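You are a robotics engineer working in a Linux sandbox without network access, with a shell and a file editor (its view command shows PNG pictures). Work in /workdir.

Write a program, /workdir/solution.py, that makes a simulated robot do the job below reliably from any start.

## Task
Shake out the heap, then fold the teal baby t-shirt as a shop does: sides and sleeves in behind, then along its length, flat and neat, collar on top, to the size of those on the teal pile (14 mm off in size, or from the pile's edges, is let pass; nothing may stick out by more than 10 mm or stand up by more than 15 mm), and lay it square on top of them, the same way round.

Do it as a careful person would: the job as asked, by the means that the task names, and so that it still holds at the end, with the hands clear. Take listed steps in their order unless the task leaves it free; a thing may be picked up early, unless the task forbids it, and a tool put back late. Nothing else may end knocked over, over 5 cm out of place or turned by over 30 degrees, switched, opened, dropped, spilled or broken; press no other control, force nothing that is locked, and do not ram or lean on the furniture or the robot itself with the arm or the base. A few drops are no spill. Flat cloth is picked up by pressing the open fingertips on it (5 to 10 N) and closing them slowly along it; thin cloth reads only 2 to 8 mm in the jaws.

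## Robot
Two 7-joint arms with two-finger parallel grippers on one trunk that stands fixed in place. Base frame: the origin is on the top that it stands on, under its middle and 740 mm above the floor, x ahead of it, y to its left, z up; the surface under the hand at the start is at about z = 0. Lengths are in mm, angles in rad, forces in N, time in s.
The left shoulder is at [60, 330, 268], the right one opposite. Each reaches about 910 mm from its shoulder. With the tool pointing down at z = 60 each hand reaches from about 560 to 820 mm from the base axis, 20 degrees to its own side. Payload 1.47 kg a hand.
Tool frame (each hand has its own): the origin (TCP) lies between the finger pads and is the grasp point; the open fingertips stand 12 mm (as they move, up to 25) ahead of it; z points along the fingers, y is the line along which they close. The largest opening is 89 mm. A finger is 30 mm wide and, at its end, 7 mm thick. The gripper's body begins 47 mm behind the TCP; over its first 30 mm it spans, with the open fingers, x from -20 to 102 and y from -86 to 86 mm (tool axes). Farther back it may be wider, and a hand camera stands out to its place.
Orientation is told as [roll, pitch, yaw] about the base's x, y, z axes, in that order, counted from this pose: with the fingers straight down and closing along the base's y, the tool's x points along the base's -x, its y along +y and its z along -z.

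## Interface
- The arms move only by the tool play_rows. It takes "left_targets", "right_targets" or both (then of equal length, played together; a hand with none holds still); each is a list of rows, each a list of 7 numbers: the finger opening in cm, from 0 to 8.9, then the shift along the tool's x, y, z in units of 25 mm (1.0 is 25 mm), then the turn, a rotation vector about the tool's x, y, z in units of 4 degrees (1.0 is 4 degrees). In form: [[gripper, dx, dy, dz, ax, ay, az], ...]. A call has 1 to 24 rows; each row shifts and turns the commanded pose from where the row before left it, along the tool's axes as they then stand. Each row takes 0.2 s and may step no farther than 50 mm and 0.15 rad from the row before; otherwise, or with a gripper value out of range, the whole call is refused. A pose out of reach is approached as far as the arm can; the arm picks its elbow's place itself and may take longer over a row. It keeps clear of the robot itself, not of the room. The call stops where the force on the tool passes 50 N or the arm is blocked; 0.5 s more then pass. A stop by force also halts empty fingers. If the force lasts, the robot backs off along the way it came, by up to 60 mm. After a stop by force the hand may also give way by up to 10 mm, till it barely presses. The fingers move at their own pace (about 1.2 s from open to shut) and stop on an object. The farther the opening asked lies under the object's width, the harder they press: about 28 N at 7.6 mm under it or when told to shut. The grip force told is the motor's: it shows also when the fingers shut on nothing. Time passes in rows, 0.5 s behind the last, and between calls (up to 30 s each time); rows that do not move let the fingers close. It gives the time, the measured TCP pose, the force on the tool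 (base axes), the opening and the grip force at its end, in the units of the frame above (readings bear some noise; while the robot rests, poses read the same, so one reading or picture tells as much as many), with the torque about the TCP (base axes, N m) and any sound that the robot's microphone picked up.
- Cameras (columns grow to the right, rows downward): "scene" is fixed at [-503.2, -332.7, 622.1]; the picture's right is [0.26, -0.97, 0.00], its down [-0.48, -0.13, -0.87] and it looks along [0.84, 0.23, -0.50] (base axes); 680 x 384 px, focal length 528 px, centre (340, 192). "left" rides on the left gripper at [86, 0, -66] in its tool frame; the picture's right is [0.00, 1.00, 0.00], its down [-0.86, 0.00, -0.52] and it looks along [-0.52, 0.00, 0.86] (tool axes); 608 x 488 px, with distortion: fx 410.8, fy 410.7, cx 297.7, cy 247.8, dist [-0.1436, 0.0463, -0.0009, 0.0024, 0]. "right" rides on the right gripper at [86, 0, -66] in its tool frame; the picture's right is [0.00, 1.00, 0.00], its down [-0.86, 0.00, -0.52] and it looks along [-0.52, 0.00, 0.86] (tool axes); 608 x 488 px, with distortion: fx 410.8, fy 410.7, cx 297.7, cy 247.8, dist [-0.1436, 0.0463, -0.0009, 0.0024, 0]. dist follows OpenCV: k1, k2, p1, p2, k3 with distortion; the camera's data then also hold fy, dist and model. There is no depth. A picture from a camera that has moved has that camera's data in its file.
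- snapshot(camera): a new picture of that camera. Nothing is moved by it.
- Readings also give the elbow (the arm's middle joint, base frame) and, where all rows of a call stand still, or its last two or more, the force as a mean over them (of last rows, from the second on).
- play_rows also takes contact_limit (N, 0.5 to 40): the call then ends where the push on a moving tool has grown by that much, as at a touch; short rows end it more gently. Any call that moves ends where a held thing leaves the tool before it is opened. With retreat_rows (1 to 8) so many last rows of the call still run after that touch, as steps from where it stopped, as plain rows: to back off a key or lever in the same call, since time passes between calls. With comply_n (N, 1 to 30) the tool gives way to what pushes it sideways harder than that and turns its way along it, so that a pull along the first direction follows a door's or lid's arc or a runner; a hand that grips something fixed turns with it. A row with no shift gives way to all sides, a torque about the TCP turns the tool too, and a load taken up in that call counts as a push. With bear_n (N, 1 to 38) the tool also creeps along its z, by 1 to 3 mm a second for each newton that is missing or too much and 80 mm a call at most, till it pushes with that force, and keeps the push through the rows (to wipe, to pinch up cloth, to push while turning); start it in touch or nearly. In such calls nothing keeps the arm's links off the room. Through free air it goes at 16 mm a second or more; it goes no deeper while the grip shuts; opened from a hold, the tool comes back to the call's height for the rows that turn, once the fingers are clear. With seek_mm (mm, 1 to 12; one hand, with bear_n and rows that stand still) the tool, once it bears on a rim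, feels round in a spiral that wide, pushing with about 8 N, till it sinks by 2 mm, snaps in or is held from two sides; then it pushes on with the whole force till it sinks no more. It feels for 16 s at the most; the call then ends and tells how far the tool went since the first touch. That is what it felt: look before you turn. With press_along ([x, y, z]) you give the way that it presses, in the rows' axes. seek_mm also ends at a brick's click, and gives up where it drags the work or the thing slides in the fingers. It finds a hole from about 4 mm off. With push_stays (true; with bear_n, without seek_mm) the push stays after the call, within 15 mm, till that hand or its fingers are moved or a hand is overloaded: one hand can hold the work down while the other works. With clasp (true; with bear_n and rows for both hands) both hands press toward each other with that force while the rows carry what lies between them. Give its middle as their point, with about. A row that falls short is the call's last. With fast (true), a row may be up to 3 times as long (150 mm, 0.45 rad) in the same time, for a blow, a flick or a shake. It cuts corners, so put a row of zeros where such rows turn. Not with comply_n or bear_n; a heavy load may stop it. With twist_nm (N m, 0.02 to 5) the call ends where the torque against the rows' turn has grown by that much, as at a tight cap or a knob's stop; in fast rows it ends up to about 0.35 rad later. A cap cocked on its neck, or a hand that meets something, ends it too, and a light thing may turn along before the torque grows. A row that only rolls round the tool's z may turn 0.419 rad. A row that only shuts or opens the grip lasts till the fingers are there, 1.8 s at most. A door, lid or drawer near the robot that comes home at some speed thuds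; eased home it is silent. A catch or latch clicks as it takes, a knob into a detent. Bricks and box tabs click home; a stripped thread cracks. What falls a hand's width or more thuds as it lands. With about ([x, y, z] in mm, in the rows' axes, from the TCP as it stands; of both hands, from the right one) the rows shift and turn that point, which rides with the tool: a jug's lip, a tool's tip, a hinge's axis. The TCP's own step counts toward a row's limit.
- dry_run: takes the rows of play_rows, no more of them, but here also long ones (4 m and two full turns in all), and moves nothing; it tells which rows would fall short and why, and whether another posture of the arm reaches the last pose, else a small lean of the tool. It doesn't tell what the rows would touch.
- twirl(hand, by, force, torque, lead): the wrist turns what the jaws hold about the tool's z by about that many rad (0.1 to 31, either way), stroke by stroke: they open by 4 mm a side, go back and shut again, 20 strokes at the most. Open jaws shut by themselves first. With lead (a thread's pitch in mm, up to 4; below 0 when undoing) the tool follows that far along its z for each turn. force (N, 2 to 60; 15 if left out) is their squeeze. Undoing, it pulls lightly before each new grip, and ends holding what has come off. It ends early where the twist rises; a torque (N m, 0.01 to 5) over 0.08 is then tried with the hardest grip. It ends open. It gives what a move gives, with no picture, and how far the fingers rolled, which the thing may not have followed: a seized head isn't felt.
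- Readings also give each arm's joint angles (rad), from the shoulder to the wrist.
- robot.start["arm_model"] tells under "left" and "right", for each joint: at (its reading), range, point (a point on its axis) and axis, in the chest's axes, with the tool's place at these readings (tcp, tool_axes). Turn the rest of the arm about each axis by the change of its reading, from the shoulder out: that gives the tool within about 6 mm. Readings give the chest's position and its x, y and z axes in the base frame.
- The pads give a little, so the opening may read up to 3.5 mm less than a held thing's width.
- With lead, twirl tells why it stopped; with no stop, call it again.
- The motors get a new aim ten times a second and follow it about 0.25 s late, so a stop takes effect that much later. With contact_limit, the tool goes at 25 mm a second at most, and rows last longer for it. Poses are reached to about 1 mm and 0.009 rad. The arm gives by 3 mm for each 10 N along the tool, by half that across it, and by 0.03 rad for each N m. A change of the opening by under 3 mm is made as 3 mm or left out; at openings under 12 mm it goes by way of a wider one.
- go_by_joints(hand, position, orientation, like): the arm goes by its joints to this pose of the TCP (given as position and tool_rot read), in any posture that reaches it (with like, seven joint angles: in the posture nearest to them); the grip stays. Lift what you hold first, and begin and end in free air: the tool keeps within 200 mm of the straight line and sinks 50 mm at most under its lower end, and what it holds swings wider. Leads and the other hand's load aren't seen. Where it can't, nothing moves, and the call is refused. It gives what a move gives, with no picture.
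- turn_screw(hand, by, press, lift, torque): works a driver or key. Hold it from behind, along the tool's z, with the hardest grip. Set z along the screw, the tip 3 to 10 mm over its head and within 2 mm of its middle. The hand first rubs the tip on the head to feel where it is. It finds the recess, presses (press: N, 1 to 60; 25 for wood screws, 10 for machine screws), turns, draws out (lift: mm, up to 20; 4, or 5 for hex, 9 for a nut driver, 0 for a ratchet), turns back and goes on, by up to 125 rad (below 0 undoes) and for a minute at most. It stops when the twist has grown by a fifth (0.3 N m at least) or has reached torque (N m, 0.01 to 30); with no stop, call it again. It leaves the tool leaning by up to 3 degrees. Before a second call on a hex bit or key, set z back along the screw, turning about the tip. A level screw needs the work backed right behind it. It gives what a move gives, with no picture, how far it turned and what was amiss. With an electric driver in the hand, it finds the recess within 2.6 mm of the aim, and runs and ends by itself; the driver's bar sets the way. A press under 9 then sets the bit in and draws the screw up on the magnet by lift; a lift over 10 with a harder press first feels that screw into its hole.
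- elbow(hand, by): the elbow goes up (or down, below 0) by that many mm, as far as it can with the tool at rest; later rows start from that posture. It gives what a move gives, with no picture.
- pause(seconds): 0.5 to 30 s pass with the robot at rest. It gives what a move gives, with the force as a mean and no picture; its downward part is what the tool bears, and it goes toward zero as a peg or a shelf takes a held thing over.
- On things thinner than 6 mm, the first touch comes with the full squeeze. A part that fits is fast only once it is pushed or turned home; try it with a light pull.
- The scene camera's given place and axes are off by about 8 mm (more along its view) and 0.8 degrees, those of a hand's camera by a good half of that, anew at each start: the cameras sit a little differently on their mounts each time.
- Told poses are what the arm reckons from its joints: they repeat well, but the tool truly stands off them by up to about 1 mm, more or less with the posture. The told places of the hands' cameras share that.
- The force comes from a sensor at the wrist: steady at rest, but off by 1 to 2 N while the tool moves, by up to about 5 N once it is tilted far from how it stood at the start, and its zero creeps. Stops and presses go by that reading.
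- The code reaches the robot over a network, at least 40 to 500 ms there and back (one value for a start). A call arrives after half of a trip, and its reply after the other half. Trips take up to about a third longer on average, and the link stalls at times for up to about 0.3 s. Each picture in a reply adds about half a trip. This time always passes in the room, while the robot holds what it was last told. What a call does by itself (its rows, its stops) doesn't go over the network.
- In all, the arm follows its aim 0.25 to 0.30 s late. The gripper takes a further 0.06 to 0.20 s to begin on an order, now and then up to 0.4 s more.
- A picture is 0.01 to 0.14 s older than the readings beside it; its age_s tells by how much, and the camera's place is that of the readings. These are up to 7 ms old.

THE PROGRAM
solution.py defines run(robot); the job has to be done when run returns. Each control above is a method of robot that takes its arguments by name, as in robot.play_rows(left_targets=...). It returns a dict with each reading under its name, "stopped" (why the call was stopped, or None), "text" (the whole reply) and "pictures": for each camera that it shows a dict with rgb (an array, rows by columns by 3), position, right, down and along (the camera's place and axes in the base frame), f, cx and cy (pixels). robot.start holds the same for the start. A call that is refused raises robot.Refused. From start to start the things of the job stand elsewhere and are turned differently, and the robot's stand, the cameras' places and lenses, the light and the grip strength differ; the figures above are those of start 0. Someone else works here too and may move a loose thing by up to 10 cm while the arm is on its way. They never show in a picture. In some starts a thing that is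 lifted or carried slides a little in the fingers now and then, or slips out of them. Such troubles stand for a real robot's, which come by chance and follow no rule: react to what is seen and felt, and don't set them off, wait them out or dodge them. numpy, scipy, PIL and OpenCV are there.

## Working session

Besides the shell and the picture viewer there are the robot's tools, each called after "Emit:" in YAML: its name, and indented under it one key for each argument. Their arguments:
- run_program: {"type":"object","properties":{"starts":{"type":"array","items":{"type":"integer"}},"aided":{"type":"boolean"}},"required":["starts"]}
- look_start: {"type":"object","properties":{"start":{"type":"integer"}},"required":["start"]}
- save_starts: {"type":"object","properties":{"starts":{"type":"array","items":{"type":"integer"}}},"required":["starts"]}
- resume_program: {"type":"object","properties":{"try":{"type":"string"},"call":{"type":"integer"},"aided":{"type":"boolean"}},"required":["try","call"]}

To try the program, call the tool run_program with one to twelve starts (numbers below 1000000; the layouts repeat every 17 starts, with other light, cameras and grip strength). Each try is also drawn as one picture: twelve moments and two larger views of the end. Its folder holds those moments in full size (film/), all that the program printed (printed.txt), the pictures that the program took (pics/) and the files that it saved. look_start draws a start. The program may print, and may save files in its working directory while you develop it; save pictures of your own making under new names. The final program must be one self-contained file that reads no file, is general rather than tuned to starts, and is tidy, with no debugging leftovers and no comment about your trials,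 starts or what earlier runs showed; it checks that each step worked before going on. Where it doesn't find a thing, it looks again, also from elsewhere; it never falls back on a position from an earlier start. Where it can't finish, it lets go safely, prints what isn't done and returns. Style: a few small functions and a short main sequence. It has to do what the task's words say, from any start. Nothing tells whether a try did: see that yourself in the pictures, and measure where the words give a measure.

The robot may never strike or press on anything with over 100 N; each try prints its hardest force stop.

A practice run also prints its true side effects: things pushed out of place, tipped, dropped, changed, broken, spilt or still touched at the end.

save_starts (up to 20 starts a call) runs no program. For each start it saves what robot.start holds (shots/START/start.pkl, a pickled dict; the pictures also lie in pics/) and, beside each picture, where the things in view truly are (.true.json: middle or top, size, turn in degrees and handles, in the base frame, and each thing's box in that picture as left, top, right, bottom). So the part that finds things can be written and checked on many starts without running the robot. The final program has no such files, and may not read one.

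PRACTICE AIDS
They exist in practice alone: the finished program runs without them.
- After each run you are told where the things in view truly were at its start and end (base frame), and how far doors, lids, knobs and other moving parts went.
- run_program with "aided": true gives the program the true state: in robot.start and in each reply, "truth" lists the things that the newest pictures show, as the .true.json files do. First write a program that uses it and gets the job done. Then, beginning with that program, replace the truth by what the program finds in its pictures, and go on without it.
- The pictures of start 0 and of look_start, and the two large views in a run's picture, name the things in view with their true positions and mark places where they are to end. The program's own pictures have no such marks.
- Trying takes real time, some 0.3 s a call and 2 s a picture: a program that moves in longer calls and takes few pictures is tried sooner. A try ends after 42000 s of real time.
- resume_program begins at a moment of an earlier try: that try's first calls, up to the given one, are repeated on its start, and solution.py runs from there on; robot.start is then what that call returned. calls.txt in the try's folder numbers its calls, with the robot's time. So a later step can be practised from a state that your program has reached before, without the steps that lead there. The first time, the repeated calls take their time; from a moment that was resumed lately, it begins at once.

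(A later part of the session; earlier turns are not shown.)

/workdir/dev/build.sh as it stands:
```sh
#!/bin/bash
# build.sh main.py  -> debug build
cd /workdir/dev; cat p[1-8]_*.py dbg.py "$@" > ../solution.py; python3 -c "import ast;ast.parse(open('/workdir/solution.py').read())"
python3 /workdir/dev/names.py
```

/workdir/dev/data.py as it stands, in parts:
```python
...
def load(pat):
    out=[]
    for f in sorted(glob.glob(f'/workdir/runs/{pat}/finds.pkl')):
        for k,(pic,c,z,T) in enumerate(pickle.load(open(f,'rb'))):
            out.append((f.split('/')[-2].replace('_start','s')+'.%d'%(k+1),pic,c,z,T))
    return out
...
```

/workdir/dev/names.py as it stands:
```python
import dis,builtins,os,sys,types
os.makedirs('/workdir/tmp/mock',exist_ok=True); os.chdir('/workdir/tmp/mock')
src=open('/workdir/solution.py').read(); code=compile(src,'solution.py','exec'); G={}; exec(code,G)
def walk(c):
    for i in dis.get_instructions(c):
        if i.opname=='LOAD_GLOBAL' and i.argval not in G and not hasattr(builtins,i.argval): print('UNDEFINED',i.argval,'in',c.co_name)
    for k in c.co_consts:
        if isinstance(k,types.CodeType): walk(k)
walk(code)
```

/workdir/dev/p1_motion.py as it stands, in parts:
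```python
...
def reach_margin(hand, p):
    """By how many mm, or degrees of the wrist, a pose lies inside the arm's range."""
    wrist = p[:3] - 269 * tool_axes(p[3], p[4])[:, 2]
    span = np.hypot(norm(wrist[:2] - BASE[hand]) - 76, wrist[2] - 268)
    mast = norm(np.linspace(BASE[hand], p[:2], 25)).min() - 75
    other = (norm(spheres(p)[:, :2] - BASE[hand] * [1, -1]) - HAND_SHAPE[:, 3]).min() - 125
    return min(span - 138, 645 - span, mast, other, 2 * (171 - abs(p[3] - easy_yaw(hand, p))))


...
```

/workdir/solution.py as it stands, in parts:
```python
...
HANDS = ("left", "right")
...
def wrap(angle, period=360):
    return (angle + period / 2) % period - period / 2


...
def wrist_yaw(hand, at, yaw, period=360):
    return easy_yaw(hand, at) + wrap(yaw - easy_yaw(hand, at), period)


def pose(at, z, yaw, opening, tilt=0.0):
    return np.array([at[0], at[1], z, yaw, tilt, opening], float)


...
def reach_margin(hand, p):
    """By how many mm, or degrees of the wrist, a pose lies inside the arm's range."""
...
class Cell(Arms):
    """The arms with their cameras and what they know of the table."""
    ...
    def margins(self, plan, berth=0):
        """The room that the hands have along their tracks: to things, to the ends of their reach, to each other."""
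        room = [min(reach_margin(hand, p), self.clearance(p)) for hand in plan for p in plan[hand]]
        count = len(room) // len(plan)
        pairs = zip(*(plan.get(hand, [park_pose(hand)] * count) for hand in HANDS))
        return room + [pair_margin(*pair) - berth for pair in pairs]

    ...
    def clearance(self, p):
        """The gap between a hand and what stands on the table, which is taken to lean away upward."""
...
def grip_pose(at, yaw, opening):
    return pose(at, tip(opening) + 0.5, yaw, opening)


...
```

```bash
cd /workdir; cat dev/p5_fold.py dev/p6_stack.py dev/m8.py dev/dbg.py
```

```text
# ---------------------------------------------------------------- folding

def fold_track(start, end, yaw, opening, last_z, arch=0.8):
    """A grip whose inner finger stands on `start`, and the arc that takes it over to `end`."""
    way, radius = unit(end - start), norm(end - start) / 2
    track = [grip_pose(start - way * opening / 2, yaw, opening)]
    for angle in np.linspace(0, np.pi, 9)[1:]:
        height = arch * radius * np.sin(angle) + last_z * min(1, 2 * angle / np.pi)
        track.append(pose(start + way * radius * (1 - np.cos(angle)), tip(0) + height, yaw, 0))
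    return track


def fold_over(cell, plan, way):
    opening = next(iter(plan.values()))[0, 5]
    cell.pinch(plan, way * opening / 2)
    cell.carry(plan)
    cell.release(plan, 26 * way)


def fold_side(cell, cloth, frame, side, line):
    """Turn one side and its sleeve over; `line` gives the fold's distance from the middle along the shirt."""
    local = frame.local(cloth.outline) * [1, side]
    sleeve = local[local[:, 1] > local[:, 1].max() - 12].mean(0)

    def track(along, edge, slack, last_z):
        start, end = edge - 22, 2 * line(along) - (edge - 22) + slack
        return fold_track(frame.place([along, side * start]), frame.place([along, side * end]), heading(frame.along), 28, last_z)

    arm = track(sleeve[0] - 5, sleeve[1], V["short"], V["sleeve_z"])
    seams = [track(along, np.max(side * np.array(edges(cloth, frame, along))), V["hem_short"], 7) for along in (22, 40, 58)]
    plan = cell.assign(*[(arm, seam) for seam in seams])
    if not plan:
        raise Setback("there is no room to fold a side in")
    fold_over(cell, plan, -side * frame.side)


def fold_sides(cell, cloth, frame, width):
    fold_side(cell, cloth, frame, 1, lambda along: width / 2)
    cloth = cell.find_shirt(z=4)
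    frame, _ = fit_pattern(cloth, frame, left=55)
    stations = np.arange(20, 290, 30)
    first = np.poly1d(np.polyfit(stations, [edges(cloth, frame, at)[1] for at in stations], 1))
    log("edges", [np.round(edges(cloth, frame, at)).astype(int).tolist() for at in range(10, 310, 40)])
    fold_side(cell, cloth, frame, -1, lambda along: np.clip(width - first(along), width / 2 - 8, width / 2 + 8))
    cloth = cell.find_shirt(z=6)
    middle, size = box(cloth, frame.along)
    frame = Frame(middle.place([-size[0] / 2, 0]), middle.along)
    log("strip", size.round(), [np.round(edges(cloth, frame, at)).astype(int).tolist() for at in range(10, 310, 40)])
    return cloth, frame, size


def find_packet(cell):
    cloth = cell.find_shirt(z=12, height=330)
    return cloth, *box(cloth, print_direction(cloth))


def fold_length(cell, frame, strip, length):
    """Bring the shoulders over onto the hem. They go up first, which draws the hem in to make room."""
    held = strip[0] - 46
    end = V["drawn"] + held - 2 * (length - 46) - V["bend"]
    yaw, tracks = heading(frame.side), []
    for side in (64, -64):
        way = [(held - 4, 45), (held - 5, 90), (held - 6, 125), (0.73 * held + 0.27 * end, 120),
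               (0.43 * held + 0.57 * end, 103), (end + 36, 62), (end, 20)]
        tracks.append([grip_pose(frame.place([held + 17, side]), yaw, 34)]
                      + [pose(frame.place([a, side]), tip(0) + z, yaw, 0) for a, z in way])
    plan = cell.assign(tracks)
    if not plan:
        raise Setback("there is no room to fold the shirt in half")
    fold_over(cell, plan, -frame.along)
    cell.shirt_at = frame.place([end + length / 2 - 46, 0])
    return find_packet(cell)


# ---------------------------------------------------------------- stacking

def measure_pile(cell):
    """The axes, the size and the height of the pile's top shirt."""
    cell.pile_at = cell.find(cell.pile_at, 30, 380).centre
    relief = cell.relief(cell.pile_at, 10)
    top = np.percentile(relief.within(Frame(cell.pile_at, [1, 0]), [120, 120])[:, 2], 90)
    cloth = cell.find(cell.pile_at, top - 20, 330)
    return *box(cloth, print_direction(cloth)), top


def slide(cell, start, goal, height, force=8):
    """Press on the folded shirt with open fingers, and shift and turn it from one frame to another."""
    turn = wrap(heading(goal.along) - heading(start.along))
    plan = cell.assign(*[[np.linspace(pose(start.origin, height, yaw, OPEN), pose(goal.origin, height, yaw + turn, OPEN), 7)]
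                         for yaw in heading(start.along) + np.array([90, 135, 45, 0])])
    if not plan:
        raise Setback("there is no room to turn the shirt")
    for hand, track in plan.items():
        cell.press(hand, track[0], track[0, 3], height, force=force)
        cell.move({hand: cell.at[hand] + track[1:] - track[0]}, step=25)
        cell.move({hand: cell.shifted(hand, dz=90)})


def drag_plan(cell, packet, width, pile, top):
    """Take the packet by the side that faces the pile, draw it round the arm's base and up onto the pile."""
    side = np.sign(pile.side @ (pile.origin - packet.origin))
    base = min(BASE.values(), key=lambda at: norm(pile.origin - at))
    held, yaw = width / 2 - 34, heading(packet.along)
    turn = wrap(heading(pile.along) - yaw)
    ramp = [(-116, 92), (-71, 95), (-41, 95), (-10, 72), (16, 40)]
    climb = [pose(pile.place([0, side * (held + s)]), top + z + V["higher"] * (z - 40) / 55, yaw + turn, 0) for s, z in ramp]
    start, track = packet.place([0, side * (held + 20)]), [grip_pose(packet.place([0, side * (held + 22)]), yaw, 44) + [0, 0, 1, 0, 0, 0]]
    asides = np.outer(np.arange(-72, 73, 4), across(unit(climb[0][:2] - start)))
    for share in np.linspace(0, 0.875, 8):
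        options = start + share * (climb[0][:2] - start) + asides * (share > 0)
        room = np.minimum(sample(cell.room, options - cell.map_origin), 105) + 3 * np.minimum(norm(options - base) - 174, 0)
        track.append(pose(options[np.argmax(room - 0.2 * norm(asides))], np.interp(share, (0, 0.3, 0.6), (60, 95, top + 85)),
                          yaw + turn * np.clip(2 * share - 0.8, 0, 1), 0))
    return cell.assign([track + climb]), side


def drag_onto(cell, packet, width, pile, top):
    plan, side = drag_plan(cell, packet, width, pile, top)
    if not plan:
        raise Setback("the pile is out of reach")
    cell.pinch(plan, -side * 20 * packet.side)
    truth_now(cell, "drag0")
    cell.carry({h: t[:10] for h, t in plan.items()}, step=22)
    truth_now(cell, "drag1", True)
    cell.carry({h: t[9:12] for h, t in plan.items()}, step=V["speed"])
    truth_now(cell, "drag2", True)
    cell.carry({h: t[11:] for h, t in plan.items()}, step=V["speed"])
    truth_now(cell, "drag3", True)
    way = side * pile.side
    cell.move({hand: [cell.shifted(hand, *(10 * way), opening=25), cell.shifted(hand, *(22 * way), opening=45),
                      cell.shifted(hand, *(30 * way), 90, 45)] for hand in plan})


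def stack(cell, packet, pile, top):
    stage = Frame(cell.spot - [10, 40], [1, 0])
    slide(cell, packet, stage, 42)
    cell.shirt_at = stage.origin
    cloth, packet, size = find_packet(cell)
    log("staged", packet.origin.round(), round(heading(packet.along)), size.round())
    face = patch(TopView(cloth.view.picture, packet.origin, 22), packet, 65)
    drag_onto(cell, packet, size[1], pile, top)
    goal = Frame(pile.origin + 5 * unit(pile.origin - packet.origin), pile.along)
    for _ in range(3):
        cloth = cell.find(pile.origin, top + 10, 330)
        now, score = recognise(face, TopView(cloth.view.picture, pile.origin, top + 22), pile)
        turn = wrap(heading(goal.along) - heading(now.along))
        log("ON PILE", goal.local(now.origin).round(), round(turn), round(score, 2))
        if abs(turn) < 2.5 and norm(now.origin - goal.origin) < 5:
            break
        shift = goal.origin - now.origin
        slide(cell, now, Frame(goal.origin + V["play"] * unit(shift) * (norm(shift) > 4), direction(heading(goal.along) + 3 * np.sign(turn) * (abs(turn) > 2))), top + 42, V["force"])
    for k in range(3):
        relief = cell.relief(goal.origin, top)
        points = relief.within(goal, size - 16)
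        peak = points[points[:, 2] >= np.percentile(points[:, 2], 99.5)]
        at = peak[norm(peak[:, :2] - np.median(peak[:, :2], axis=0)).argmin()]
        log("RELIEF", np.percentile(points[:, 2] - top, [10, 50, 90, 99.5]).round(), goal.local(at[:2]).round())
        draw_relief(relief, top)
        if k < 2:
            cell.press("right", at, wrist_yaw("right", at, heading(pile.along) + 90, 180), top + 45, 20, 10)
            cell.move({"right": cell.shifted("right", dz=90)})
V = dict(short=8, hem_short=0, sleeve_z=10, bend=6, drawn=58, lays=5, shake=True, over=31, play=6, force=5, brush=22, sleeve=180, peel=0.9, sides=(1,), stop=89, skim=4,
         flicks=[(55, 0, 30), (-55, 0, 30), (55, 0, 30), (-55, 0, 30), (0, 0, 70), (0, 0, -50), (0, 0, 70), (0, 0, -50)])
def run(robot):
    k = int(np.argmin(norm(np.array(STARTS) - robot.start["right_position"])))
    n = k - (k > 2)
    V.update(skim=(4.5, 5.5, 6.5)[n % 3], shoulder=(66, 80)[n % 2], speed=(22, 45)[n // 2 % 2], higher=(0, 20)[n // 6 % 2])
    log(k, V)
    cell = Cell(robot)
    try:
        survey(cell)
        log("survey", cell.shirt_at, cell.pile_at, cell.spot)
        pickle.dump(dict(mount=cell.mount, table=cell.table, room=cell.room.astype(np.float16), spot=cell.spot, pile_at=cell.pile_at), open("cell.pkl", "wb"))
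        pile, pile_size, top = measure_pile(cell)
        log("pile", pile.origin.round(), round(heading(pile.along)), pile_size.round(), top)
        cloth, frame = spread_face_down(cell)
        log("FLAT")
        cloth, frame, size = fold_sides(cell, cloth, frame, pile_size[1])
        cloth, packet, size = fold_length(cell, frame, size, pile_size[0])
        log("packet", size.round())
        stack(cell, packet, pile, top)
        oblique(cell, pile.origin, top)
    except Setback as e:
        print("SETBACK", e)
    print("t", cell.reading["time_s"], "real", round(time.time() - T0))

# ---- debugging wrappers (development only)
import time, pickle
LOG = open("log.txt", "w")
T0 = time.time()
def log(*a):
    print(*a, file=LOG, flush=True)
_move = Arms.move
LAST = [0, 0]
def _logged(self, paths, step=45.0, **o):
    try:
        _move(self, paths, step, **o)
    except Setback as e:
        log("  SETBACK", e, "|", self.reading["text"][:900].replace("\n", " "), self.reading["left_joint angles"], self.reading["right_joint angles"])
        raise
    finally:
        r = self.reading
        if r["time_s"] - LAST[0] > 8 and LAST[1] < 2:
            LAST[1] += 1
            log("  SLOW", r["text"].replace("\n", " ")[420:1300])
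        LAST[0] = r["time_s"]
        log("  mv t=%.1f real=%.0f" % (r["time_s"], time.time() - T0), *["%s cmd%s got%s yaw%.0f w%.1f F%s" % (h[0], np.round(np.atleast_2d(paths[h])[-1]).astype(int).tolist(), np.round(r[h + "_position"]).astype(int).tolist(), np.degrees(r[h + "_tool_rot"][2]), r[h + "_gripper_width"], np.round(r[h + "_ft_force"]).astype(int).tolist()) for h in paths], r["stopped"] or "")
Arms.move = _logged
COUNT = [0]
TRUTH = {}
_picture = Cell.picture
def _pic(self, hand):
    r = self.robot.snapshot(camera=hand)
    t = r.get("truth")
    for x in (t["things"] if isinstance(t, dict) else t or []):
        if x["name"].startswith("teal"):
            TRUTH.update(x)
            log("   truth", np.array(x["own_corners"]).astype(int).tolist(), [int(v) for v in x["neck"]], x["lies_open"], "top", x["top_z"], "corners", np.array(x["corners"]).astype(int).tolist())
    piles = [(np.array(x["centre"]).astype(int).tolist(), int(x["yaw"] + 90)) for x in (t["things"] if isinstance(t, dict) else t or []) if x["name"].startswith("folded")]
    if piles and piles != TRUTH.get("piles"):
        TRUTH["piles"] = piles
        log("   piles", sorted(piles, key=lambda p: -p[0][2]))
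    return remounted(r["pictures"][hand], self.mount[hand])
Cell.picture = _pic
def draw(cloth, tag="", marks=(), lines=(), half=260):
    v = cloth.view
    im = v.rgb[..., ::-1].copy()
    for l in lines:
        cv2.polylines(im, [np.round(np.array(l) - v.origin).astype(np.int32)], True, (255, 0, 255), 1)
    for m in marks:
        cv2.circle(im, tuple(int(c) for c in np.round(m - v.origin)), 4, (0, 0, 255), 1)
    c = np.round(cloth.centre - v.origin).astype(int)
    im = cv2.getRectSubPix(im, (2 * half, 2 * half), (float(c[0]), float(c[1])))
    COUNT[0] += 1
    cv2.imwrite("o%02d_%s.png" % (COUNT[0], tag), im.transpose(1, 0, 2)[::-1, ::-1])
def side_shot(cell, hand, tag):
    COUNT[0] += 1
    cv2.imwrite("o%02d_%s.png" % (COUNT[0], tag), cell.picture(hand)["rgb"][::-1, ::-1, ::-1])
SAVED = []
_find = Cell.find
def _found(self, near, z=2.0, height=520):
    c = _find(self, near, z, height)
    SAVED.append((c.view.picture, c.centre, z, dict(TRUTH)))
    pickle.dump(SAVED, open("finds.pkl", "wb"))
    f, mis = fit_body(c)
    log("find", COUNT[0] + 1, c.centre.round(), c.area, "whole" if c.whole else "CUT", "up" if c.face_up else "", "hem None misfit", round(mis, 1))
    draw(c, "t%.0f" % self.reading["time_s"], [c.outline[i] for i, _, _ in c.corners()], [f.place(PATTERN)] if mis < 12 else [])
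    return c
Cell.find = _found
_assign = Cell.assign
def _asg(self, *c):
    p = _assign(self, *c)
    log("  assign least %.0f" % self.least, p and {h: t[0, :4].round().tolist() for h, t in p.items()})
    return p
Cell.assign = _asg
STARTS = [[374.7, -462.1, 355.7], [433.7, -445.7, 295.3], [462.0, 34.8, 275.1], [413.5, -484.4, 287.4], [360.6, -529.4, 347.4], [367.0, -525.1, 308.3], [325.5, -423.1, 366.8], [390.4, -531.2, 339.7], [371.1, -453.5, 341.2], [383.0, -513.5, 352.3], [363.3, -536.4, 328.1], [394.2, -505.4, 332.9], [353.3, -486.7, 363.5], [356.9, -532.2, 320.0], [419.4, -484.4, 324.4], [379.1, -401.7, 312.0], [415.4, -470.9, 286.8]]
def oblique(cell, at, z):
    """side view from the right hand"""
    yaw = 90 if at[1] > -200 else 270
    p = np.array([min(max(at[0], 275), 280), at[1] + (-150 if yaw == 90 else 170)])
    cell.travel({"right": pose(p, z + 95 + 30 * (yaw == 270), wrist_yaw("right", p, yaw), OPEN, -15)})
    side_shot(cell, "right", "side")

def draw_relief(r, floor):
    col = cv2.applyColorMap(np.clip((r.height - floor) * 6, 0, 255).astype(np.uint8), cv2.COLORMAP_JET); col[~r.sure] = 0
    COUNT[0] += 1
    cv2.imwrite("o%02d_h.png" % COUNT[0], cv2.resize(col, (520, 520)).transpose(1, 0, 2)[::-1, ::-1])
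    SAVED.extend((p, r.origin + 130, floor, dict(TRUTH)) for p in r.pictures)
    pickle.dump(SAVED, open("finds.pkl", "wb"))
_swing = Arms.swing
def _swung(self, hand, goal):
    t = self.reading["time_s"]
    try:
        _swing(self, hand, goal)
    finally:
        r = self.reading
        LAST[0] = r["time_s"]
        log("  mv swing %s %s dt%.1f J%s" % (hand, goal.round().astype(int).tolist(), r["time_s"] - t, np.round(r[hand + "_joint angles"], 1).tolist()), r["stopped"] or "")
Arms.swing = _swung
def truth_now(cell, tag, save=False):
    r = cell.robot.snapshot(camera="scene")
    t = r.get("truth")
    for x in (t["things"] if isinstance(t, dict) else t or []):
        if x["name"].startswith("teal"):
            log("T", tag, np.array(x["own_corners"]).astype(int).tolist(), [int(v) for v in x["neck"]], x["lies_open"], "top", x["top_z"])
    log("T   piles", sorted([(np.array(x["centre"]).astype(int).tolist(), int(x["yaw"] + 90)) for x in (t["things"] if isinstance(t, dict) else t or []) if x["name"].startswith("folded")], key=lambda p: -p[0][2]))
    if save:
        cv2.imwrite("s_%s.png" % tag, r["pictures"]["scene"]["rgb"][..., ::-1])
```

```bash
cd /workdir; sed -i 's/HAND_SHAPE\[:, 3\]).min() - 125/HAND_SHAPE[:, 3]).min() - 112/' dev/p1_motion.py; dev/build.sh m8.py; time python3 dev/mock.py 11 030_start11:0~16,17 022_start10:14,15,16,18 025_start10:1,9,8,7 024_start10:12,13,12,13,12,13; grep -n "assign\|WAY\|SETBACK" tmp/mock/log.txt; cat dev/mock.py; ls; ls runs 2>/dev/null | tail -5
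```

```text
t 337.3000000000006 real 32
30:  assign least 17 {'right': [203.0, -151.0, 25.0, 119.0]}
31:WAY tip
46:  assign least 27 {'right': [323.0, -181.0, 26.0, 281.0], 'left': [252.0, 188.0, 26.0, 101.0]}
47:WAY tips
62:WAY collar
63:  assign least 6 {'left': [272.0, 66.0, 30.0, 269.0], 'right': [269.0, -66.0, 30.0, 89.0]}
78:  assign least 11 {'right': [112.0, -114.0, 25.0, 404.0]}
79:WAY tip
95:  assign least 12 {'left': [336.0, 193.0, 26.0, 180.0], 'right': [136.0, 123.0, 26.0, 180.0]}
109:  assign least 15 {'right': [333.0, -150.0, 26.0, 181.0], 'left': [137.0, -120.0, 26.0, 181.0]}
122:  assign least -1 {'left': [401.0, 72.0, 25.0, 272.0], 'right': [406.0, -56.0, 25.0, 92.0]}
136:  assign least 35 {'left': [209.0, -2.0, 42.0, 92.0]}
149:  assign least 7 {'right': [242.0, -107.0, 26.0, 176.0]}
168:  assign least 9 {'right': [177.0, -540.0, 79.0, 99.0]}
181:  assign least 9 {'right': [178.0, -541.0, 79.0, 88.0]}
194:  assign least 9 {'right': [173.0, -539.0, 79.0, 89.0]}
"""Kinematic stand-in that replays saved pictures: python3 mock.py <survey run> <picture files...>"""
import sys,os,glob,pickle,json,runpy,cv2,numpy as np
from scipy.spatial.transform import Rotation as Ro
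os.makedirs('/workdir/tmp/mock',exist_ok=True); os.chdir('/workdir/tmp/mock')
def loadpic(f):
    j=json.load(open(f[:-4]+'.json')); p={k:(np.array(v) if isinstance(v,list) else v) for k,v in j.items()}
    p['rgb']=cv2.imread(f)[...,::-1]; return p
def pics(run): return [f for f in sorted(glob.glob(f'/workdir/runs/{run}/pics/*.png')) if not os.path.basename(f).startswith('000')]
D=np.diag([-1.,1,-1])
class Robot:
    class Refused(Exception): pass
    def __init__(s,start,files):
        s.start=pickle.load(open(f'/workdir/shots/{start}/start.pkl','rb')); s.r={k:v for k,v in s.start.items() if k!='pictures'}; s.files=files; s.r['stopped']=None; s.r['text']=''
    def snapshot(s,camera):
        f=s.files.pop(0) if len(s.files)>1 and camera!="scene" else s.files[0]
        return dict(pictures={camera:loadpic(f)})
    def elbow(s,hand,by): return dict(s.r)
    def go_by_joints(s,hand,position,orientation,like):
        s.r[hand+'_position']=list(position); s.r[hand+'_tool_rot']=list(orientation); s.r['stopped']=None; s.r['time_s']+=2; return dict(s.r)
    def pause(s,seconds): return dict(s.r)
    def play_rows(s,fast=False,contact_limit=None,bear_n=None,**t):
        s.r['stopped']=None
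        for k,rows in t.items():
            h=k[:-8]; p=np.array(s.r[h+'_position'],float); R=Ro.from_euler('xyz',s.r[h+'_tool_rot']).as_matrix()@D
            assert 1<=len(rows)<=24
            for w,*v in rows:
                v=np.array(v); m=3 if fast else 1
                assert 0<=w<=8.9 and np.linalg.norm(v[:3])*25<=50*m and np.radians(4*np.linalg.norm(v[3:]))<=0.15*m,(w,v)
                p=p+R@v[:3]*25; R=R@Ro.from_rotvec(v[3:]*4,degrees=True).as_matrix()
            s.r[h+'_position']=p.tolist(); s.r[h+'_tool_rot']=Ro.from_matrix(R@D).as_euler('xyz').tolist(); s.r[h+'_gripper_width']=max(4,w*10)
        if contact_limit: s.r['stopped']='touch, as was asked'
        s.r['time_s']+=0.2*len(rows)+0.7
        return dict(s.r)
if __name__=='__main__':
    files=[]
    for a in sys.argv[2:]:
        run,idx=a.split(':'); P=pics(run)
        for i in idx.split(','):
            files+=P[int(i.split('~')[0]):int(i.split('~')[1])] if '~' in i else [P[int(i)]]
    G=runpy.run_path('/workdir/solution.py'); G.get('V',{})['sleeve']=160; G['run'](Robot(int(sys.argv[1]),files))
dev
pics
runs
shots
solution.py
start0
tmp
030_start5
030_start6
030_start7
030_start8
030_start9
real	0m32.551s
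user	0m32.146s
sys	0m0.713s
```

```bash
cd /workdir; cat > tmp/chk.py <<'EOF'
import runpy,pickle,numpy as np,os
os.chdir('/workdir/tmp/mock')
G=runpy.run_path('/workdir/solution.py')
globals().update(G)
d=pickle.load(open('/workdir/runs/030_start11/cell.pkl','rb'))
class R: start=pickle.load(open('/workdir/shots/11/start.pkl','rb'))
c=Cell(R); c.room=d['room'].astype(float); c.spot=d['spot']; c.pile_at=d['pile_at']
print(c.spot)
grip=grip_pose([203,-151],119,36)
start,end=c.spot-[0,165],c.spot+[0,185]
yaw=grip[3]+wrap(270-grip[3])
tr=np.array([grip, pose(grip, 100, grip[3], 0), pose((grip[:2] + c.spot) / 2, 300, grip[3], 0),pose(c.spot, 440, yaw, 0), pose(start, 400, yaw, 0), pose(start, 365, yaw, 0), pose(end, 34, yaw, 0)])
for h in HANDS:
    t=tr.copy(); m=t.mean(0); t[:,3]+=wrist_yaw(h,m,m[3])-m[3]
    print(h,[(round(reach_margin(h,p)),round(c.clearance(p))) for p in t], np.round(c.margins({h:t})))
EOF
python3 tmp/chk.py; grep -h -m1 "assign" runs/030_start*/log.txt
```

```text
[256.   0.]
left [(59, 111), (62, 114), (108, 158), (43, 176), (25, 188), (25, 170), (33, 113)] [ 59.  62. 108.  43.  25.  25.  33. 138. 138. 194. 294. 155. 155. 461.]
right [(17, 111), (45, 114), (107, 158), (107, 176), (205, 188), (216, 170), (64, 113)] [ 17.  45. 107. 107. 188. 170.  64. 412. 412. 350. 273. 425. 422. 138.]
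  assign least 17 {'right': [202.0, -150.0, 25.0, 122.0]}
  assign least 17 {'right': [202.0, -151.0, 25.0, 120.0]}
  assign least 17 {'right': [203.0, -152.0, 25.0, 120.0]}
  assign least 17 {'right': [203.0, -151.0, 25.0, 119.0]}
  assign least 18 {'right': [203.0, -150.0, 25.0, 123.0]}
  assign least 18 {'right': [202.0, -150.0, 25.0, 122.0]}
  assign least 18 {'right': [200.0, -148.0, 25.0, 123.0]}
  assign least 18 {'right': [202.0, -150.0, 25.0, 119.0]}
  assign least 18 {'right': [203.0, -150.0, 25.0, 124.0]}
  assign least 15 {'right': [201.0, -152.0, 25.0, 119.0]}
  assign least 18 {'right': [202.0, -150.0, 25.0, 124.0]}
  assign least 17 {'right': [202.0, -151.0, 25.0, 120.0]}
```

```bash
cd /workdir; sed -i 's/HAND_SHAPE\[:, 3\]).min() - 112/HAND_SHAPE[:, 3]).min() - 125/' dev/p1_motion.py; dev/build.sh m8.py
```

```text
(no output)
```

Emit:
run_program:
  starts: [0,1,3,4,5,6,7,8,9,10,11,12]
  aided: true

```text
start 0: the program ran to its end; ended at 227 s after 99 calls; force stops 0; side effects: none; picture: runs/031_start0/film.png
truly, at the start (base frame, mm): teal baby t-shirt middle [133.0, -106.0, 32.0], its own corners (two of the hem, then the upper outer ends) [[86.0, -141.0, 2.0], [119.0, -129.0, 2.0], [216.0, -157.0, 5.0], [98.0, -33.0, 6.0]], the middle of its top edge [217.0, -61.0, 8.0], 23% lying open; box leaflet middle [537.0, 180.0, 133.0], turned -90.0 degrees; purple washcloth middle [469.0, -359.0, 28.0], its own corners [[479.0, -351.0, 11.0], [563.0, -323.0, 19.0], [568.0, -302.0, 27.0], [359.0, -298.0, 27.0]], 25% lying open; small wicker basket middle [463.0, -350.0, 35.0], turned -90.0 degrees; folded baby t-shirt middle [245.0, -573.0, 30.0], turned -99.0 degrees; filler leaflet middle [537.0, -670.0, 133.0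], turned -90.0 degrees; folded baby t-shirt middle [253.0, -578.0, 10.0], turned -101.0 degrees
truly, at the end (base frame, mm): teal baby t-shirt middle [284.0, 19.0, 8.0], its own corners (two of the hem, then the upper outer ends) [[107.0, -12.0, 11.0], [121.0, 77.0, 12.0], [363.0, -5.0, 12.0], [372.0, 32.0, 21.0]], the middle of its top edge [429.0, -9.0, 3.0], 54% lying open; folded baby t-shirt middle [245.0, -573.0, 30.0], turned -99.0 degrees; folded baby t-shirt middle [253.0, -578.0, 10.0], turned -101.0 degrees; purple washcloth middle [469.0, -359.0, 28.0], its own corners [[479.0, -351.0, 11.0], [563.0, -323.0, 19.0], [568.0, -302.0, 27.0], [359.0, -298.0, 27.0]], 25% lying open; small wicker basket middle [463.0, -350.0, 35.0], turned -90.0 degrees; filler leaflet middle [537.0, -670.0, 133.0], turned -90.0 degrees
SETBACK there is no room to fold the shirt in half
t 226.9 real 1492

start 1: the program ran to its end; ended at 464 s after 213 calls; force stops 0; side effects: none; picture: runs/031_start1/film.png
truly, at the start (base frame, mm): teal baby t-shirt middle [133.0, -106.0, 32.0], its own corners (two of the hem, then the upper outer ends) [[86.0, -141.0, 2.0], [119.0, -129.0, 2.0], [216.0, -157.0, 5.0], [98.0, -33.0, 6.0]], the middle of its top edge [217.0, -61.0, 8.0], 23% lying open; purple washcloth middle [469.0, -359.0, 28.0], its own corners [[479.0, -351.0, 11.0], [563.0, -323.0, 19.0], [568.0, -302.0, 27.0], [359.0, -298.0, 27.0]], 25% lying open; small wicker basket middle [463.0, -350.0, 35.0], turned -90.0 degrees; box leaflet middle [537.0, 180.0, 133.0], turned -90.0 degrees; filler leaflet middle [537.0, -670.0, 133.0], turned -90.0 degrees; folded baby t-shirt middle [184.0, -528.0, 30.0], turned -63.0 degrees; folded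 baby t-shirt middle [189.0, -517.0, 10.0], turned -66.0 degrees
truly, at the end (base frame, mm): teal baby t-shirt middle [179.0, -529.0, 50.0], its own corners (two of the hem, then the upper outer ends) [[230.0, -440.0, 50.0], [274.0, -544.0, 51.0], [223.0, -589.0, 49.0], [185.0, -529.0, 45.0]], the middle of its top edge [233.0, -489.0, 63.0], 32% lying open; folded baby t-shirt middle [184.0, -529.0, 30.0], turned -63.0 degrees; small wicker basket middle [463.0, -350.0, 35.0], turned -90.0 degrees; purple washcloth middle [469.0, -359.0, 28.0], its own corners [[479.0, -351.0, 11.0], [563.0, -323.0, 19.0], [568.0, -302.0, 27.0], [359.0, -298.0, 27.0]], 25% lying open; folded baby t-shirt middle [189.0, -518.0, 10.0], turned -66.0 degrees; filler leaflet middle [537.0, -670.0, 133.0], turned -90.0 degrees
t 463.1 real 2200

start 3: the program ran to its end; ended at 368 s after 184 calls; force stops 0; side effects: none; picture: runs/031_start3/film.png
truly, at the start (base frame, mm): teal baby t-shirt middle [133.0, -106.0, 32.0], its own corners (two of the hem, then the upper outer ends) [[86.0, -142.0, 2.0], [119.0, -129.0, 2.0], [216.0, -157.0, 5.0], [98.0, -33.0, 6.0]], the middle of its top edge [217.0, -61.0, 8.0], 23% lying open; purple washcloth middle [469.0, -359.0, 28.0], its own corners [[479.0, -351.0, 11.0], [563.0, -323.0, 19.0], [568.0, -302.0, 27.0], [359.0, -298.0, 27.0]], 25% lying open; small wicker basket middle [463.0, -350.0, 35.0], turned -90.0 degrees; filler leaflet middle [537.0, -670.0, 133.0], turned -90.0 degrees; box leaflet middle [537.0, 180.0, 133.0], turned -90.0 degrees; folded baby t-shirt middle [178.0, -530.0, 30.0], turned -107.0 degrees; folded baby t-shirt middle [186.0, -537.0, 10.0], turned -109.0 degrees
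truly, at the end (base frame, mm): teal baby t-shirt middle [175.0, -528.0, 52.0], its own corners (two of the hem, then the upper outer ends) [[253.0, -510.0, 50.0], [227.0, -581.0, 49.0], [210.0, -523.0, 56.0], [192.0, -489.0, 49.0]], the middle of its top edge [247.0, -554.0, 49.0], 29% lying open; small wicker basket middle [463.0, -350.0, 35.0], turned -90.0 degrees; purple washcloth middle [469.0, -359.0, 28.0], its own corners [[479.0, -351.0, 11.0], [563.0, -323.0, 19.0], [568.0, -302.0, 27.0], [359.0, -298.0, 27.0]], 25% lying open; folded baby t-shirt middle [176.0, -537.0, 30.0], turned -106.0 degrees; folded baby t-shirt middle [186.0, -537.0, 10.0], turned -109.0 degrees; filler leaflet middle [537.0, -670.0, 133.0], turned -90.0 degrees
t 367.9 real 1960

start 4: the program ran to its end; ended at 383 s after 208 calls; force stops 0; side effects: none; picture: runs/031_start4/film.png
truly, at the start (base frame, mm): teal baby t-shirt middle [133.0, -106.0, 32.0], its own corners (two of the hem, then the upper outer ends) [[86.0, -141.0, 2.0], [119.0, -129.0, 2.0], [216.0, -157.0, 5.0], [98.0, -33.0, 6.0]], the middle of its top edge [217.0, -61.0, 8.0], 23% lying open; box leaflet middle [537.0, 180.0, 133.0], turned -90.0 degrees; filler leaflet middle [537.0, -670.0, 133.0], turned -90.0 degrees; folded baby t-shirt middle [218.0, -594.0, 30.0], turned -111.0 degrees; folded baby t-shirt middle [226.0, -598.0, 10.0], turned -113.0 degrees; purple washcloth middle [469.0, -359.0, 28.0], its own corners [[479.0, -351.0, 11.0], [563.0, -323.0, 19.0], [568.0, -302.0, 27.0], [359.0, -298.0, 27.0]], 25% lying open; small wicker basket middle [463.0, -350.0, 35.0], turned -90.0 degrees
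truly, at the end (base frame, mm): teal baby t-shirt middle [211.0, -578.0, 46.0], its own corners (two of the hem, then the upper outer ends) [[321.0, -541.0, 35.0], [273.0, -668.0, 50.0], [224.0, -575.0, 55.0], [214.0, -585.0, 45.0]], the middle of its top edge [279.0, -601.0, 48.0], 30% lying open; folded baby t-shirt middle [226.0, -604.0, 10.0], turned -111.0 degrees; folded baby t-shirt middle [215.0, -609.0, 30.0], turned -105.0 degrees; purple washcloth middle [469.0, -359.0, 28.0], its own corners [[479.0, -351.0, 11.0], [563.0, -323.0, 19.0], [568.0, -302.0, 27.0], [359.0, -298.0, 27.0]], 25% lying open; small wicker basket middle [463.0, -350.0, 35.0], turned -90.0 degrees; filler leaflet middle [537.0, -670.0, 133.0], turned -90.0 degrees
t 382.5 real 2086

start 5: the program ran to its end; ended at 437 s after 208 calls; force stops 0; side effects: none; picture: runs/031_start5/film.png
truly, at the start (base frame, mm): teal baby t-shirt middle [133.0, -106.0, 32.0], its own corners (two of the hem, then the upper outer ends) [[86.0, -141.0, 2.0], [119.0, -129.0, 2.0], [216.0, -157.0, 5.0], [98.0, -33.0, 6.0]], the middle of its top edge [217.0, -61.0, 8.0], 23% lying open; filler leaflet middle [537.0, -670.0, 133.0], turned -90.0 degrees; folded baby t-shirt middle [179.0, -545.0, 30.0], turned -118.0 degrees; purple washcloth middle [469.0, -359.0, 28.0], its own corners [[479.0, -351.0, 11.0], [563.0, -323.0, 19.0], [568.0, -302.0, 27.0], [359.0, -298.0, 27.0]], 25% lying open; small wicker basket middle [463.0, -350.0, 35.0], turned -90.0 degrees; folded baby t-shirt middle [187.0, -547.0, 10.0], turned -120.0 degrees; box leaflet middle [537.0, 180.0, 133.0], turned -90.0 degrees
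truly, at the end (base frame, mm): teal baby t-shirt middle [167.0, -533.0, 51.0], its own corners (two of the hem, then the upper outer ends) [[273.0, -528.0, 55.0], [207.0, -615.0, 50.0], [189.0, -547.0, 46.0], [169.0, -519.0, 45.0]], the middle of its top edge [244.0, -559.0, 47.0], 31% lying open; small wicker basket middle [463.0, -350.0, 35.0], turned -90.0 degrees; purple washcloth middle [469.0, -359.0, 28.0], its own corners [[479.0, -351.0, 11.0], [563.0, -323.0, 19.0], [568.0, -302.0, 27.0], [359.0, -298.0, 27.0]], 25% lying open; folded baby t-shirt middle [177.0, -550.0, 30.0], turned -116.0 degrees; folded baby t-shirt middle [187.0, -547.0, 10.0], turned -120.0 degrees; filler leaflet middle [537.0, -670.0, 133.0], turned -90.0 degrees
t 436.9 real 2157

start 6: the program ran to its end; ended at 428 s after 211 calls; force stops 0; side effects: none; picture: runs/031_start6/film.png
truly, at the start (base frame, mm): teal baby t-shirt middle [133.0, -106.0, 32.0], its own corners (two of the hem, then the upper outer ends) [[86.0, -142.0, 2.0], [119.0, -129.0, 2.0], [216.0, -157.0, 5.0], [98.0, -33.0, 6.0]], the middle of its top edge [217.0, -61.0, 8.0], 23% lying open; folded baby t-shirt middle [202.0, -480.0, 30.0], turned -96.0 degrees; purple washcloth middle [469.0, -359.0, 28.0], its own corners [[479.0, -351.0, 11.0], [563.0, -323.0, 19.0], [568.0, -302.0, 27.0], [359.0, -298.0, 27.0]], 25% lying open; small wicker basket middle [463.0, -350.0, 35.0], turned -90.0 degrees; folded baby t-shirt middle [210.0, -483.0, 10.0], turned -99.0 degrees; box leaflet middle [537.0, 180.0, 133.0], turned -90.0 degrees; filler leaflet middle [537.0, -670.0, 133.0], turned -90.0 degrees
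truly, at the end (base frame, mm): teal baby t-shirt middle [204.0, -444.0, 41.0], its own corners (two of the hem, then the upper outer ends) [[244.0, -350.0, 11.0], [293.0, -397.0, 38.0], [241.0, -473.0, 48.0], [224.0, -391.0, 20.0]], the middle of its top edge [279.0, -489.0, 42.0], 34% lying open; folded baby t-shirt middle [202.0, -485.0, 30.0], turned -94.0 degrees; folded baby t-shirt middle [210.0, -483.0, 10.0], turned -99.0 degrees; small wicker basket middle [463.0, -350.0, 35.0], turned -90.0 degrees; purple washcloth middle [469.0, -359.0, 28.0], its own corners [[479.0, -351.0, 11.0], [563.0, -323.0, 19.0], [568.0, -302.0, 27.0], [359.0, -298.0, 27.0]], 25% lying open; filler leaflet middle [537.0, -670.0, 133.0], turned -90.0 degrees
t 427.8 real 2136

start 7: the program ran to its end; ended at 227 s after 100 calls; force stops 0; side effects: none; picture: runs/031_start7/film.png
truly, at the start (base frame, mm): teal baby t-shirt middle [133.0, -106.0, 32.0], its own corners (two of the hem, then the upper outer ends) [[86.0, -141.0, 2.0], [119.0, -129.0, 2.0], [216.0, -157.0, 5.0], [98.0, -33.0, 6.0]], the middle of its top edge [217.0, -61.0, 8.0], 23% lying open; filler leaflet middle [537.0, -670.0, 133.0], turned -90.0 degrees; purple washcloth middle [469.0, -359.0, 28.0], its own corners [[479.0, -351.0, 11.0], [563.0, -323.0, 19.0], [568.0, -302.0, 27.0], [359.0, -298.0, 27.0]], 25% lying open; small wicker basket middle [463.0, -350.0, 35.0], turned -90.0 degrees; box leaflet middle [537.0, 180.0, 133.0], turned -90.0 degrees; folded baby t-shirt middle [167.0, -495.0, 30.0], turned -109.0 degrees; folded baby t-shirt middle [175.0, -500.0, 10.0], turned -112.0 degrees
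truly, at the end (base frame, mm): teal baby t-shirt middle [258.0, -12.0, 7.0], its own corners (two of the hem, then the upper outer ends) [[94.0, 114.0, 2.0], [109.0, -146.0, 11.0], [331.0, -182.0, 1.0], [334.0, 185.0, 15.0]], the middle of its top edge [359.0, -14.0, 2.0], 74% lying open; box leaflet middle [537.0, 180.0, 133.0], turned -90.0 degrees; small wicker basket middle [463.0, -350.0, 35.0], turned -90.0 degrees; purple washcloth middle [469.0, -359.0, 28.0], its own corners [[479.0, -351.0, 11.0], [563.0, -323.0, 19.0], [568.0, -302.0, 27.0], [359.0, -298.0, 27.0]], 25% lying open; folded baby t-shirt middle [175.0, -500.0, 10.0], turned -112.0 degrees; folded baby t-shirt middle [167.0, -495.0, 30.0], turned -109.0 degrees
SETBACK the shirt would not spread out flat
t 227.0 real 1676

start 8: the program ran to its end; ended at 55 s after 22 calls; force stops 0; side effects: none; picture: runs/031_start8/film.png
truly, at the start (base frame, mm): teal baby t-shirt middle [133.0, -106.0, 32.0], its own corners (two of the hem, then the upper outer ends) [[86.0, -142.0, 2.0], [119.0, -129.0, 2.0], [216.0, -157.0, 5.0], [98.0, -33.0, 6.0]], the middle of its top edge [217.0, -61.0, 8.0], 23% lying open; box leaflet middle [537.0, 180.0, 133.0], turned -90.0 degrees; purple washcloth middle [469.0, -359.0, 28.0], its own corners [[479.0, -351.0, 11.0], [563.0, -323.0, 19.0], [568.0, -302.0, 27.0], [359.0, -298.0, 27.0]], 25% lying open; small wicker basket middle [463.0, -350.0, 35.0], turned -90.0 degrees; folded baby t-shirt middle [191.0, -510.0, 30.0], turned -64.0 degrees; filler leaflet middle [537.0, -670.0, 133.0], turned -90.0 degrees; folded baby t-shirt middle [196.0, -498.0, 10.0], turned -67.0 degrees
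truly, at the end (base frame, mm): teal baby t-shirt middle [133.0, -106.0, 32.0], its own corners (two of the hem, then the upper outer ends) [[86.0, -142.0, 2.0], [119.0, -129.0, 2.0], [216.0, -157.0, 5.0], [98.0, -33.0, 6.0]], the middle of its top edge [217.0, -61.0, 8.0], 23% lying open; folded baby t-shirt middle [191.0, -510.0, 30.0], turned -64.0 degrees; folded baby t-shirt middle [196.0, -498.0, 10.0], turned -67.0 degrees; purple washcloth middle [469.0, -359.0, 28.0], its own corners [[479.0, -351.0, 11.0], [563.0, -323.0, 19.0], [568.0, -302.0, 27.0], [359.0, -298.0, 27.0]], 25% lying open; small wicker basket middle [463.0, -350.0, 35.0], turned -90.0 degrees; filler leaflet middle [537.0, -670.0, 133.0], turned -90.0 degrees
SETBACK the right hand fell short by 15 mm
t 55.3 real 89

start 9: the program ran to its end; ended at 400 s after 194 calls; force stops 0; side effects: none; picture: runs/031_start9/film.png
truly, at the start (base frame, mm): teal baby t-shirt middle [133.0, -106.0, 32.0], its own corners (two of the hem, then the upper outer ends) [[86.0, -142.0, 2.0], [119.0, -129.0, 2.0], [216.0, -157.0, 5.0], [98.0, -33.0, 6.0]], the middle of its top edge [217.0, -61.0, 8.0], 23% lying open; box leaflet middle [537.0, 180.0, 133.0], turned -90.0 degrees; filler leaflet middle [537.0, -670.0, 133.0], turned -90.0 degrees; folded baby t-shirt middle [222.0, -595.0, 30.0], turned -64.0 degrees; purple washcloth middle [469.0, -359.0, 28.0], its own corners [[479.0, -351.0, 11.0], [563.0, -323.0, 19.0], [568.0, -302.0, 27.0], [359.0, -298.0, 27.0]], 25% lying open; small wicker basket middle [463.0, -350.0, 35.0], turned -90.0 degrees; folded baby t-shirt middle [227.0, -583.0, 10.0], turned -67.0 degrees
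truly, at the end (base frame, mm): teal baby t-shirt middle [211.0, -597.0, 51.0], its own corners (two of the hem, then the upper outer ends) [[269.0, -509.0, 54.0], [306.0, -613.0, 51.0], [219.0, -594.0, 45.0], [185.0, -564.0, 54.0]], the middle of its top edge [276.0, -560.0, 47.0], 31% lying open; folded baby t-shirt middle [222.0, -595.0, 30.0], turned -64.0 degrees; folded baby t-shirt middle [227.0, -583.0, 10.0], turned -67.0 degrees; purple washcloth middle [469.0, -359.0, 28.0], its own corners [[479.0, -351.0, 11.0], [563.0, -323.0, 19.0], [568.0, -302.0, 27.0], [359.0, -298.0, 27.0]], 25% lying open; small wicker basket middle [463.0, -350.0, 35.0], turned -90.0 degrees; filler leaflet middle [537.0, -670.0, 133.0], turned -90.0 degrees
t 399.9 real 2071

start 10: the program ran to its end; ended at 422 s after 204 calls; force stops 0; side effects: none; picture: runs/031_start10/film.png
truly, at the start (base frame, mm): teal baby t-shirt middle [133.0, -106.0, 32.0], its own corners (two of the hem, then the upper outer ends) [[86.0, -142.0, 2.0], [119.0, -129.0, 2.0], [216.0, -157.0, 5.0], [98.0, -33.0, 6.0]], the middle of its top edge [217.0, -61.0, 8.0], 23% lying open; filler leaflet middle [537.0, -670.0, 133.0], turned -90.0 degrees; box leaflet middle [537.0, 180.0, 133.0], turned -90.0 degrees; folded baby t-shirt middle [182.0, -533.0, 30.0], turned -94.0 degrees; folded baby t-shirt middle [191.0, -534.0, 10.0], turned -97.0 degrees; purple washcloth middle [469.0, -359.0, 28.0], its own corners [[479.0, -351.0, 11.0], [563.0, -323.0, 19.0], [568.0, -302.0, 27.0], [359.0, -298.0, 27.0]], 25% lying open; small wicker basket middle [463.0, -350.0, 35.0], turned -90.0 degrees
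truly, at the end (base frame, mm): teal baby t-shirt middle [171.0, -534.0, 50.0], its own corners (two of the hem, then the upper outer ends) [[248.0, -476.0, 50.0], [252.0, -588.0, 50.0], [162.0, -533.0, 45.0], [113.0, -464.0, 50.0]], the middle of its top edge [262.0, -513.0, 48.0], 33% lying open; small wicker basket middle [463.0, -350.0, 35.0], turned -90.0 degrees; purple washcloth middle [469.0, -359.0, 28.0], its own corners [[479.0, -351.0, 11.0], [563.0, -323.0, 19.0], [568.0, -302.0, 27.0], [359.0, -298.0, 27.0]], 25% lying open; folded baby t-shirt middle [191.0, -534.0, 10.0], turned -96.0 degrees; folded baby t-shirt middle [184.0, -546.0, 30.0], turned -89.0 degrees; filler leaflet middle [537.0, -670.0, 133.0], turned -90.0 degrees
t 421.7 real 2158

start 11: the program ran to its end; ended at 358 s after 179 calls; force stops 0; side effects: none; picture: runs/031_start11/film.png
truly, at the start (base frame, mm): teal baby t-shirt middle [133.0, -106.0, 32.0], its own corners (two of the hem, then the upper outer ends) [[86.0, -141.0, 2.0], [119.0, -129.0, 2.0], [216.0, -157.0, 5.0], [98.0, -33.0, 6.0]], the middle of its top edge [217.0, -61.0, 8.0], 23% lying open; box leaflet middle [537.0, 180.0, 133.0], turned -90.0 degrees; filler leaflet middle [537.0, -670.0, 133.0], turned -90.0 degrees; purple washcloth middle [469.0, -359.0, 28.0], its own corners [[479.0, -351.0, 11.0], [563.0, -323.0, 19.0], [568.0, -302.0, 27.0], [359.0, -298.0, 27.0]], 25% lying open; small wicker basket middle [463.0, -350.0, 35.0], turned -90.0 degrees; folded baby t-shirt middle [227.0, -591.0, 30.0], turned -102.0 degrees; folded baby t-shirt middle [235.0, -597.0, 10.0], turned -105.0 degrees
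truly, at the end (base frame, mm): teal baby t-shirt middle [222.0, -586.0, 50.0], its own corners (two of the hem, then the upper outer ends) [[313.0, -547.0, 52.0], [290.0, -661.0, 51.0], [253.0, -579.0, 49.0], [229.0, -604.0, 46.0]], the middle of its top edge [298.0, -594.0, 48.0], 30% lying open; folded baby t-shirt middle [235.0, -597.0, 10.0], turned -105.0 degrees; purple washcloth middle [469.0, -359.0, 28.0], its own corners [[479.0, -351.0, 11.0], [563.0, -323.0, 19.0], [568.0, -302.0, 27.0], [359.0, -298.0, 27.0]], 25% lying open; small wicker basket middle [463.0, -350.0, 35.0], turned -90.0 degrees; filler leaflet middle [537.0, -670.0, 133.0], turned -90.0 degrees
t 358.1 real 1954

start 12: the program ran to its end; ended at 262 s after 114 calls; force stops 0; side effects: baby tee is still touched; picture: runs/031_start12/film.png
truly, at the start (base frame, mm): teal baby t-shirt middle [133.0, -106.0, 32.0], its own corners (two of the hem, then the upper outer ends) [[86.0, -142.0, 2.0], [119.0, -129.0, 2.0], [216.0, -157.0, 5.0], [98.0, -33.0, 6.0]], the middle of its top edge [217.0, -61.0, 8.0], 23% lying open; box leaflet middle [537.0, 180.0, 133.0], turned -90.0 degrees; purple washcloth middle [469.0, -359.0, 28.0], its own corners [[479.0, -351.0, 11.0], [563.0, -323.0, 19.0], [568.0, -302.0, 27.0], [359.0, -298.0, 27.0]], 25% lying open; folded baby t-shirt middle [193.0, -559.0, 30.0], turned -98.0 degrees; filler leaflet middle [537.0, -670.0, 133.0], turned -90.0 degrees; small wicker basket middle [463.0, -350.0, 35.0], turned -90.0 degrees; folded baby t-shirt middle [201.0, -564.0, 10.0], turned -101.0 degrees
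truly, at the end (base frame, mm): teal baby t-shirt middle [268.0, -9.0, 7.0], its own corners (two of the hem, then the upper outer ends) [[99.0, -56.0, 21.0], [101.0, 36.0, 16.0], [338.0, 45.0, 19.0], [333.0, -19.0, 17.0]], the middle of its top edge [411.0, -8.0, 5.0], 56% lying open; box leaflet middle [537.0, 180.0, 133.0], turned -90.0 degrees; small wicker basket middle [463.0, -350.0, 35.0], turned -90.0 degrees; purple washcloth middle [469.0, -359.0, 28.0], its own corners [[479.0, -351.0, 11.0], [563.0, -323.0, 19.0], [568.0, -302.0, 27.0], [359.0, -298.0, 27.0]], 25% lying open
SETBACK there is no cloth in the jaws
t 261.7 real 1595
```

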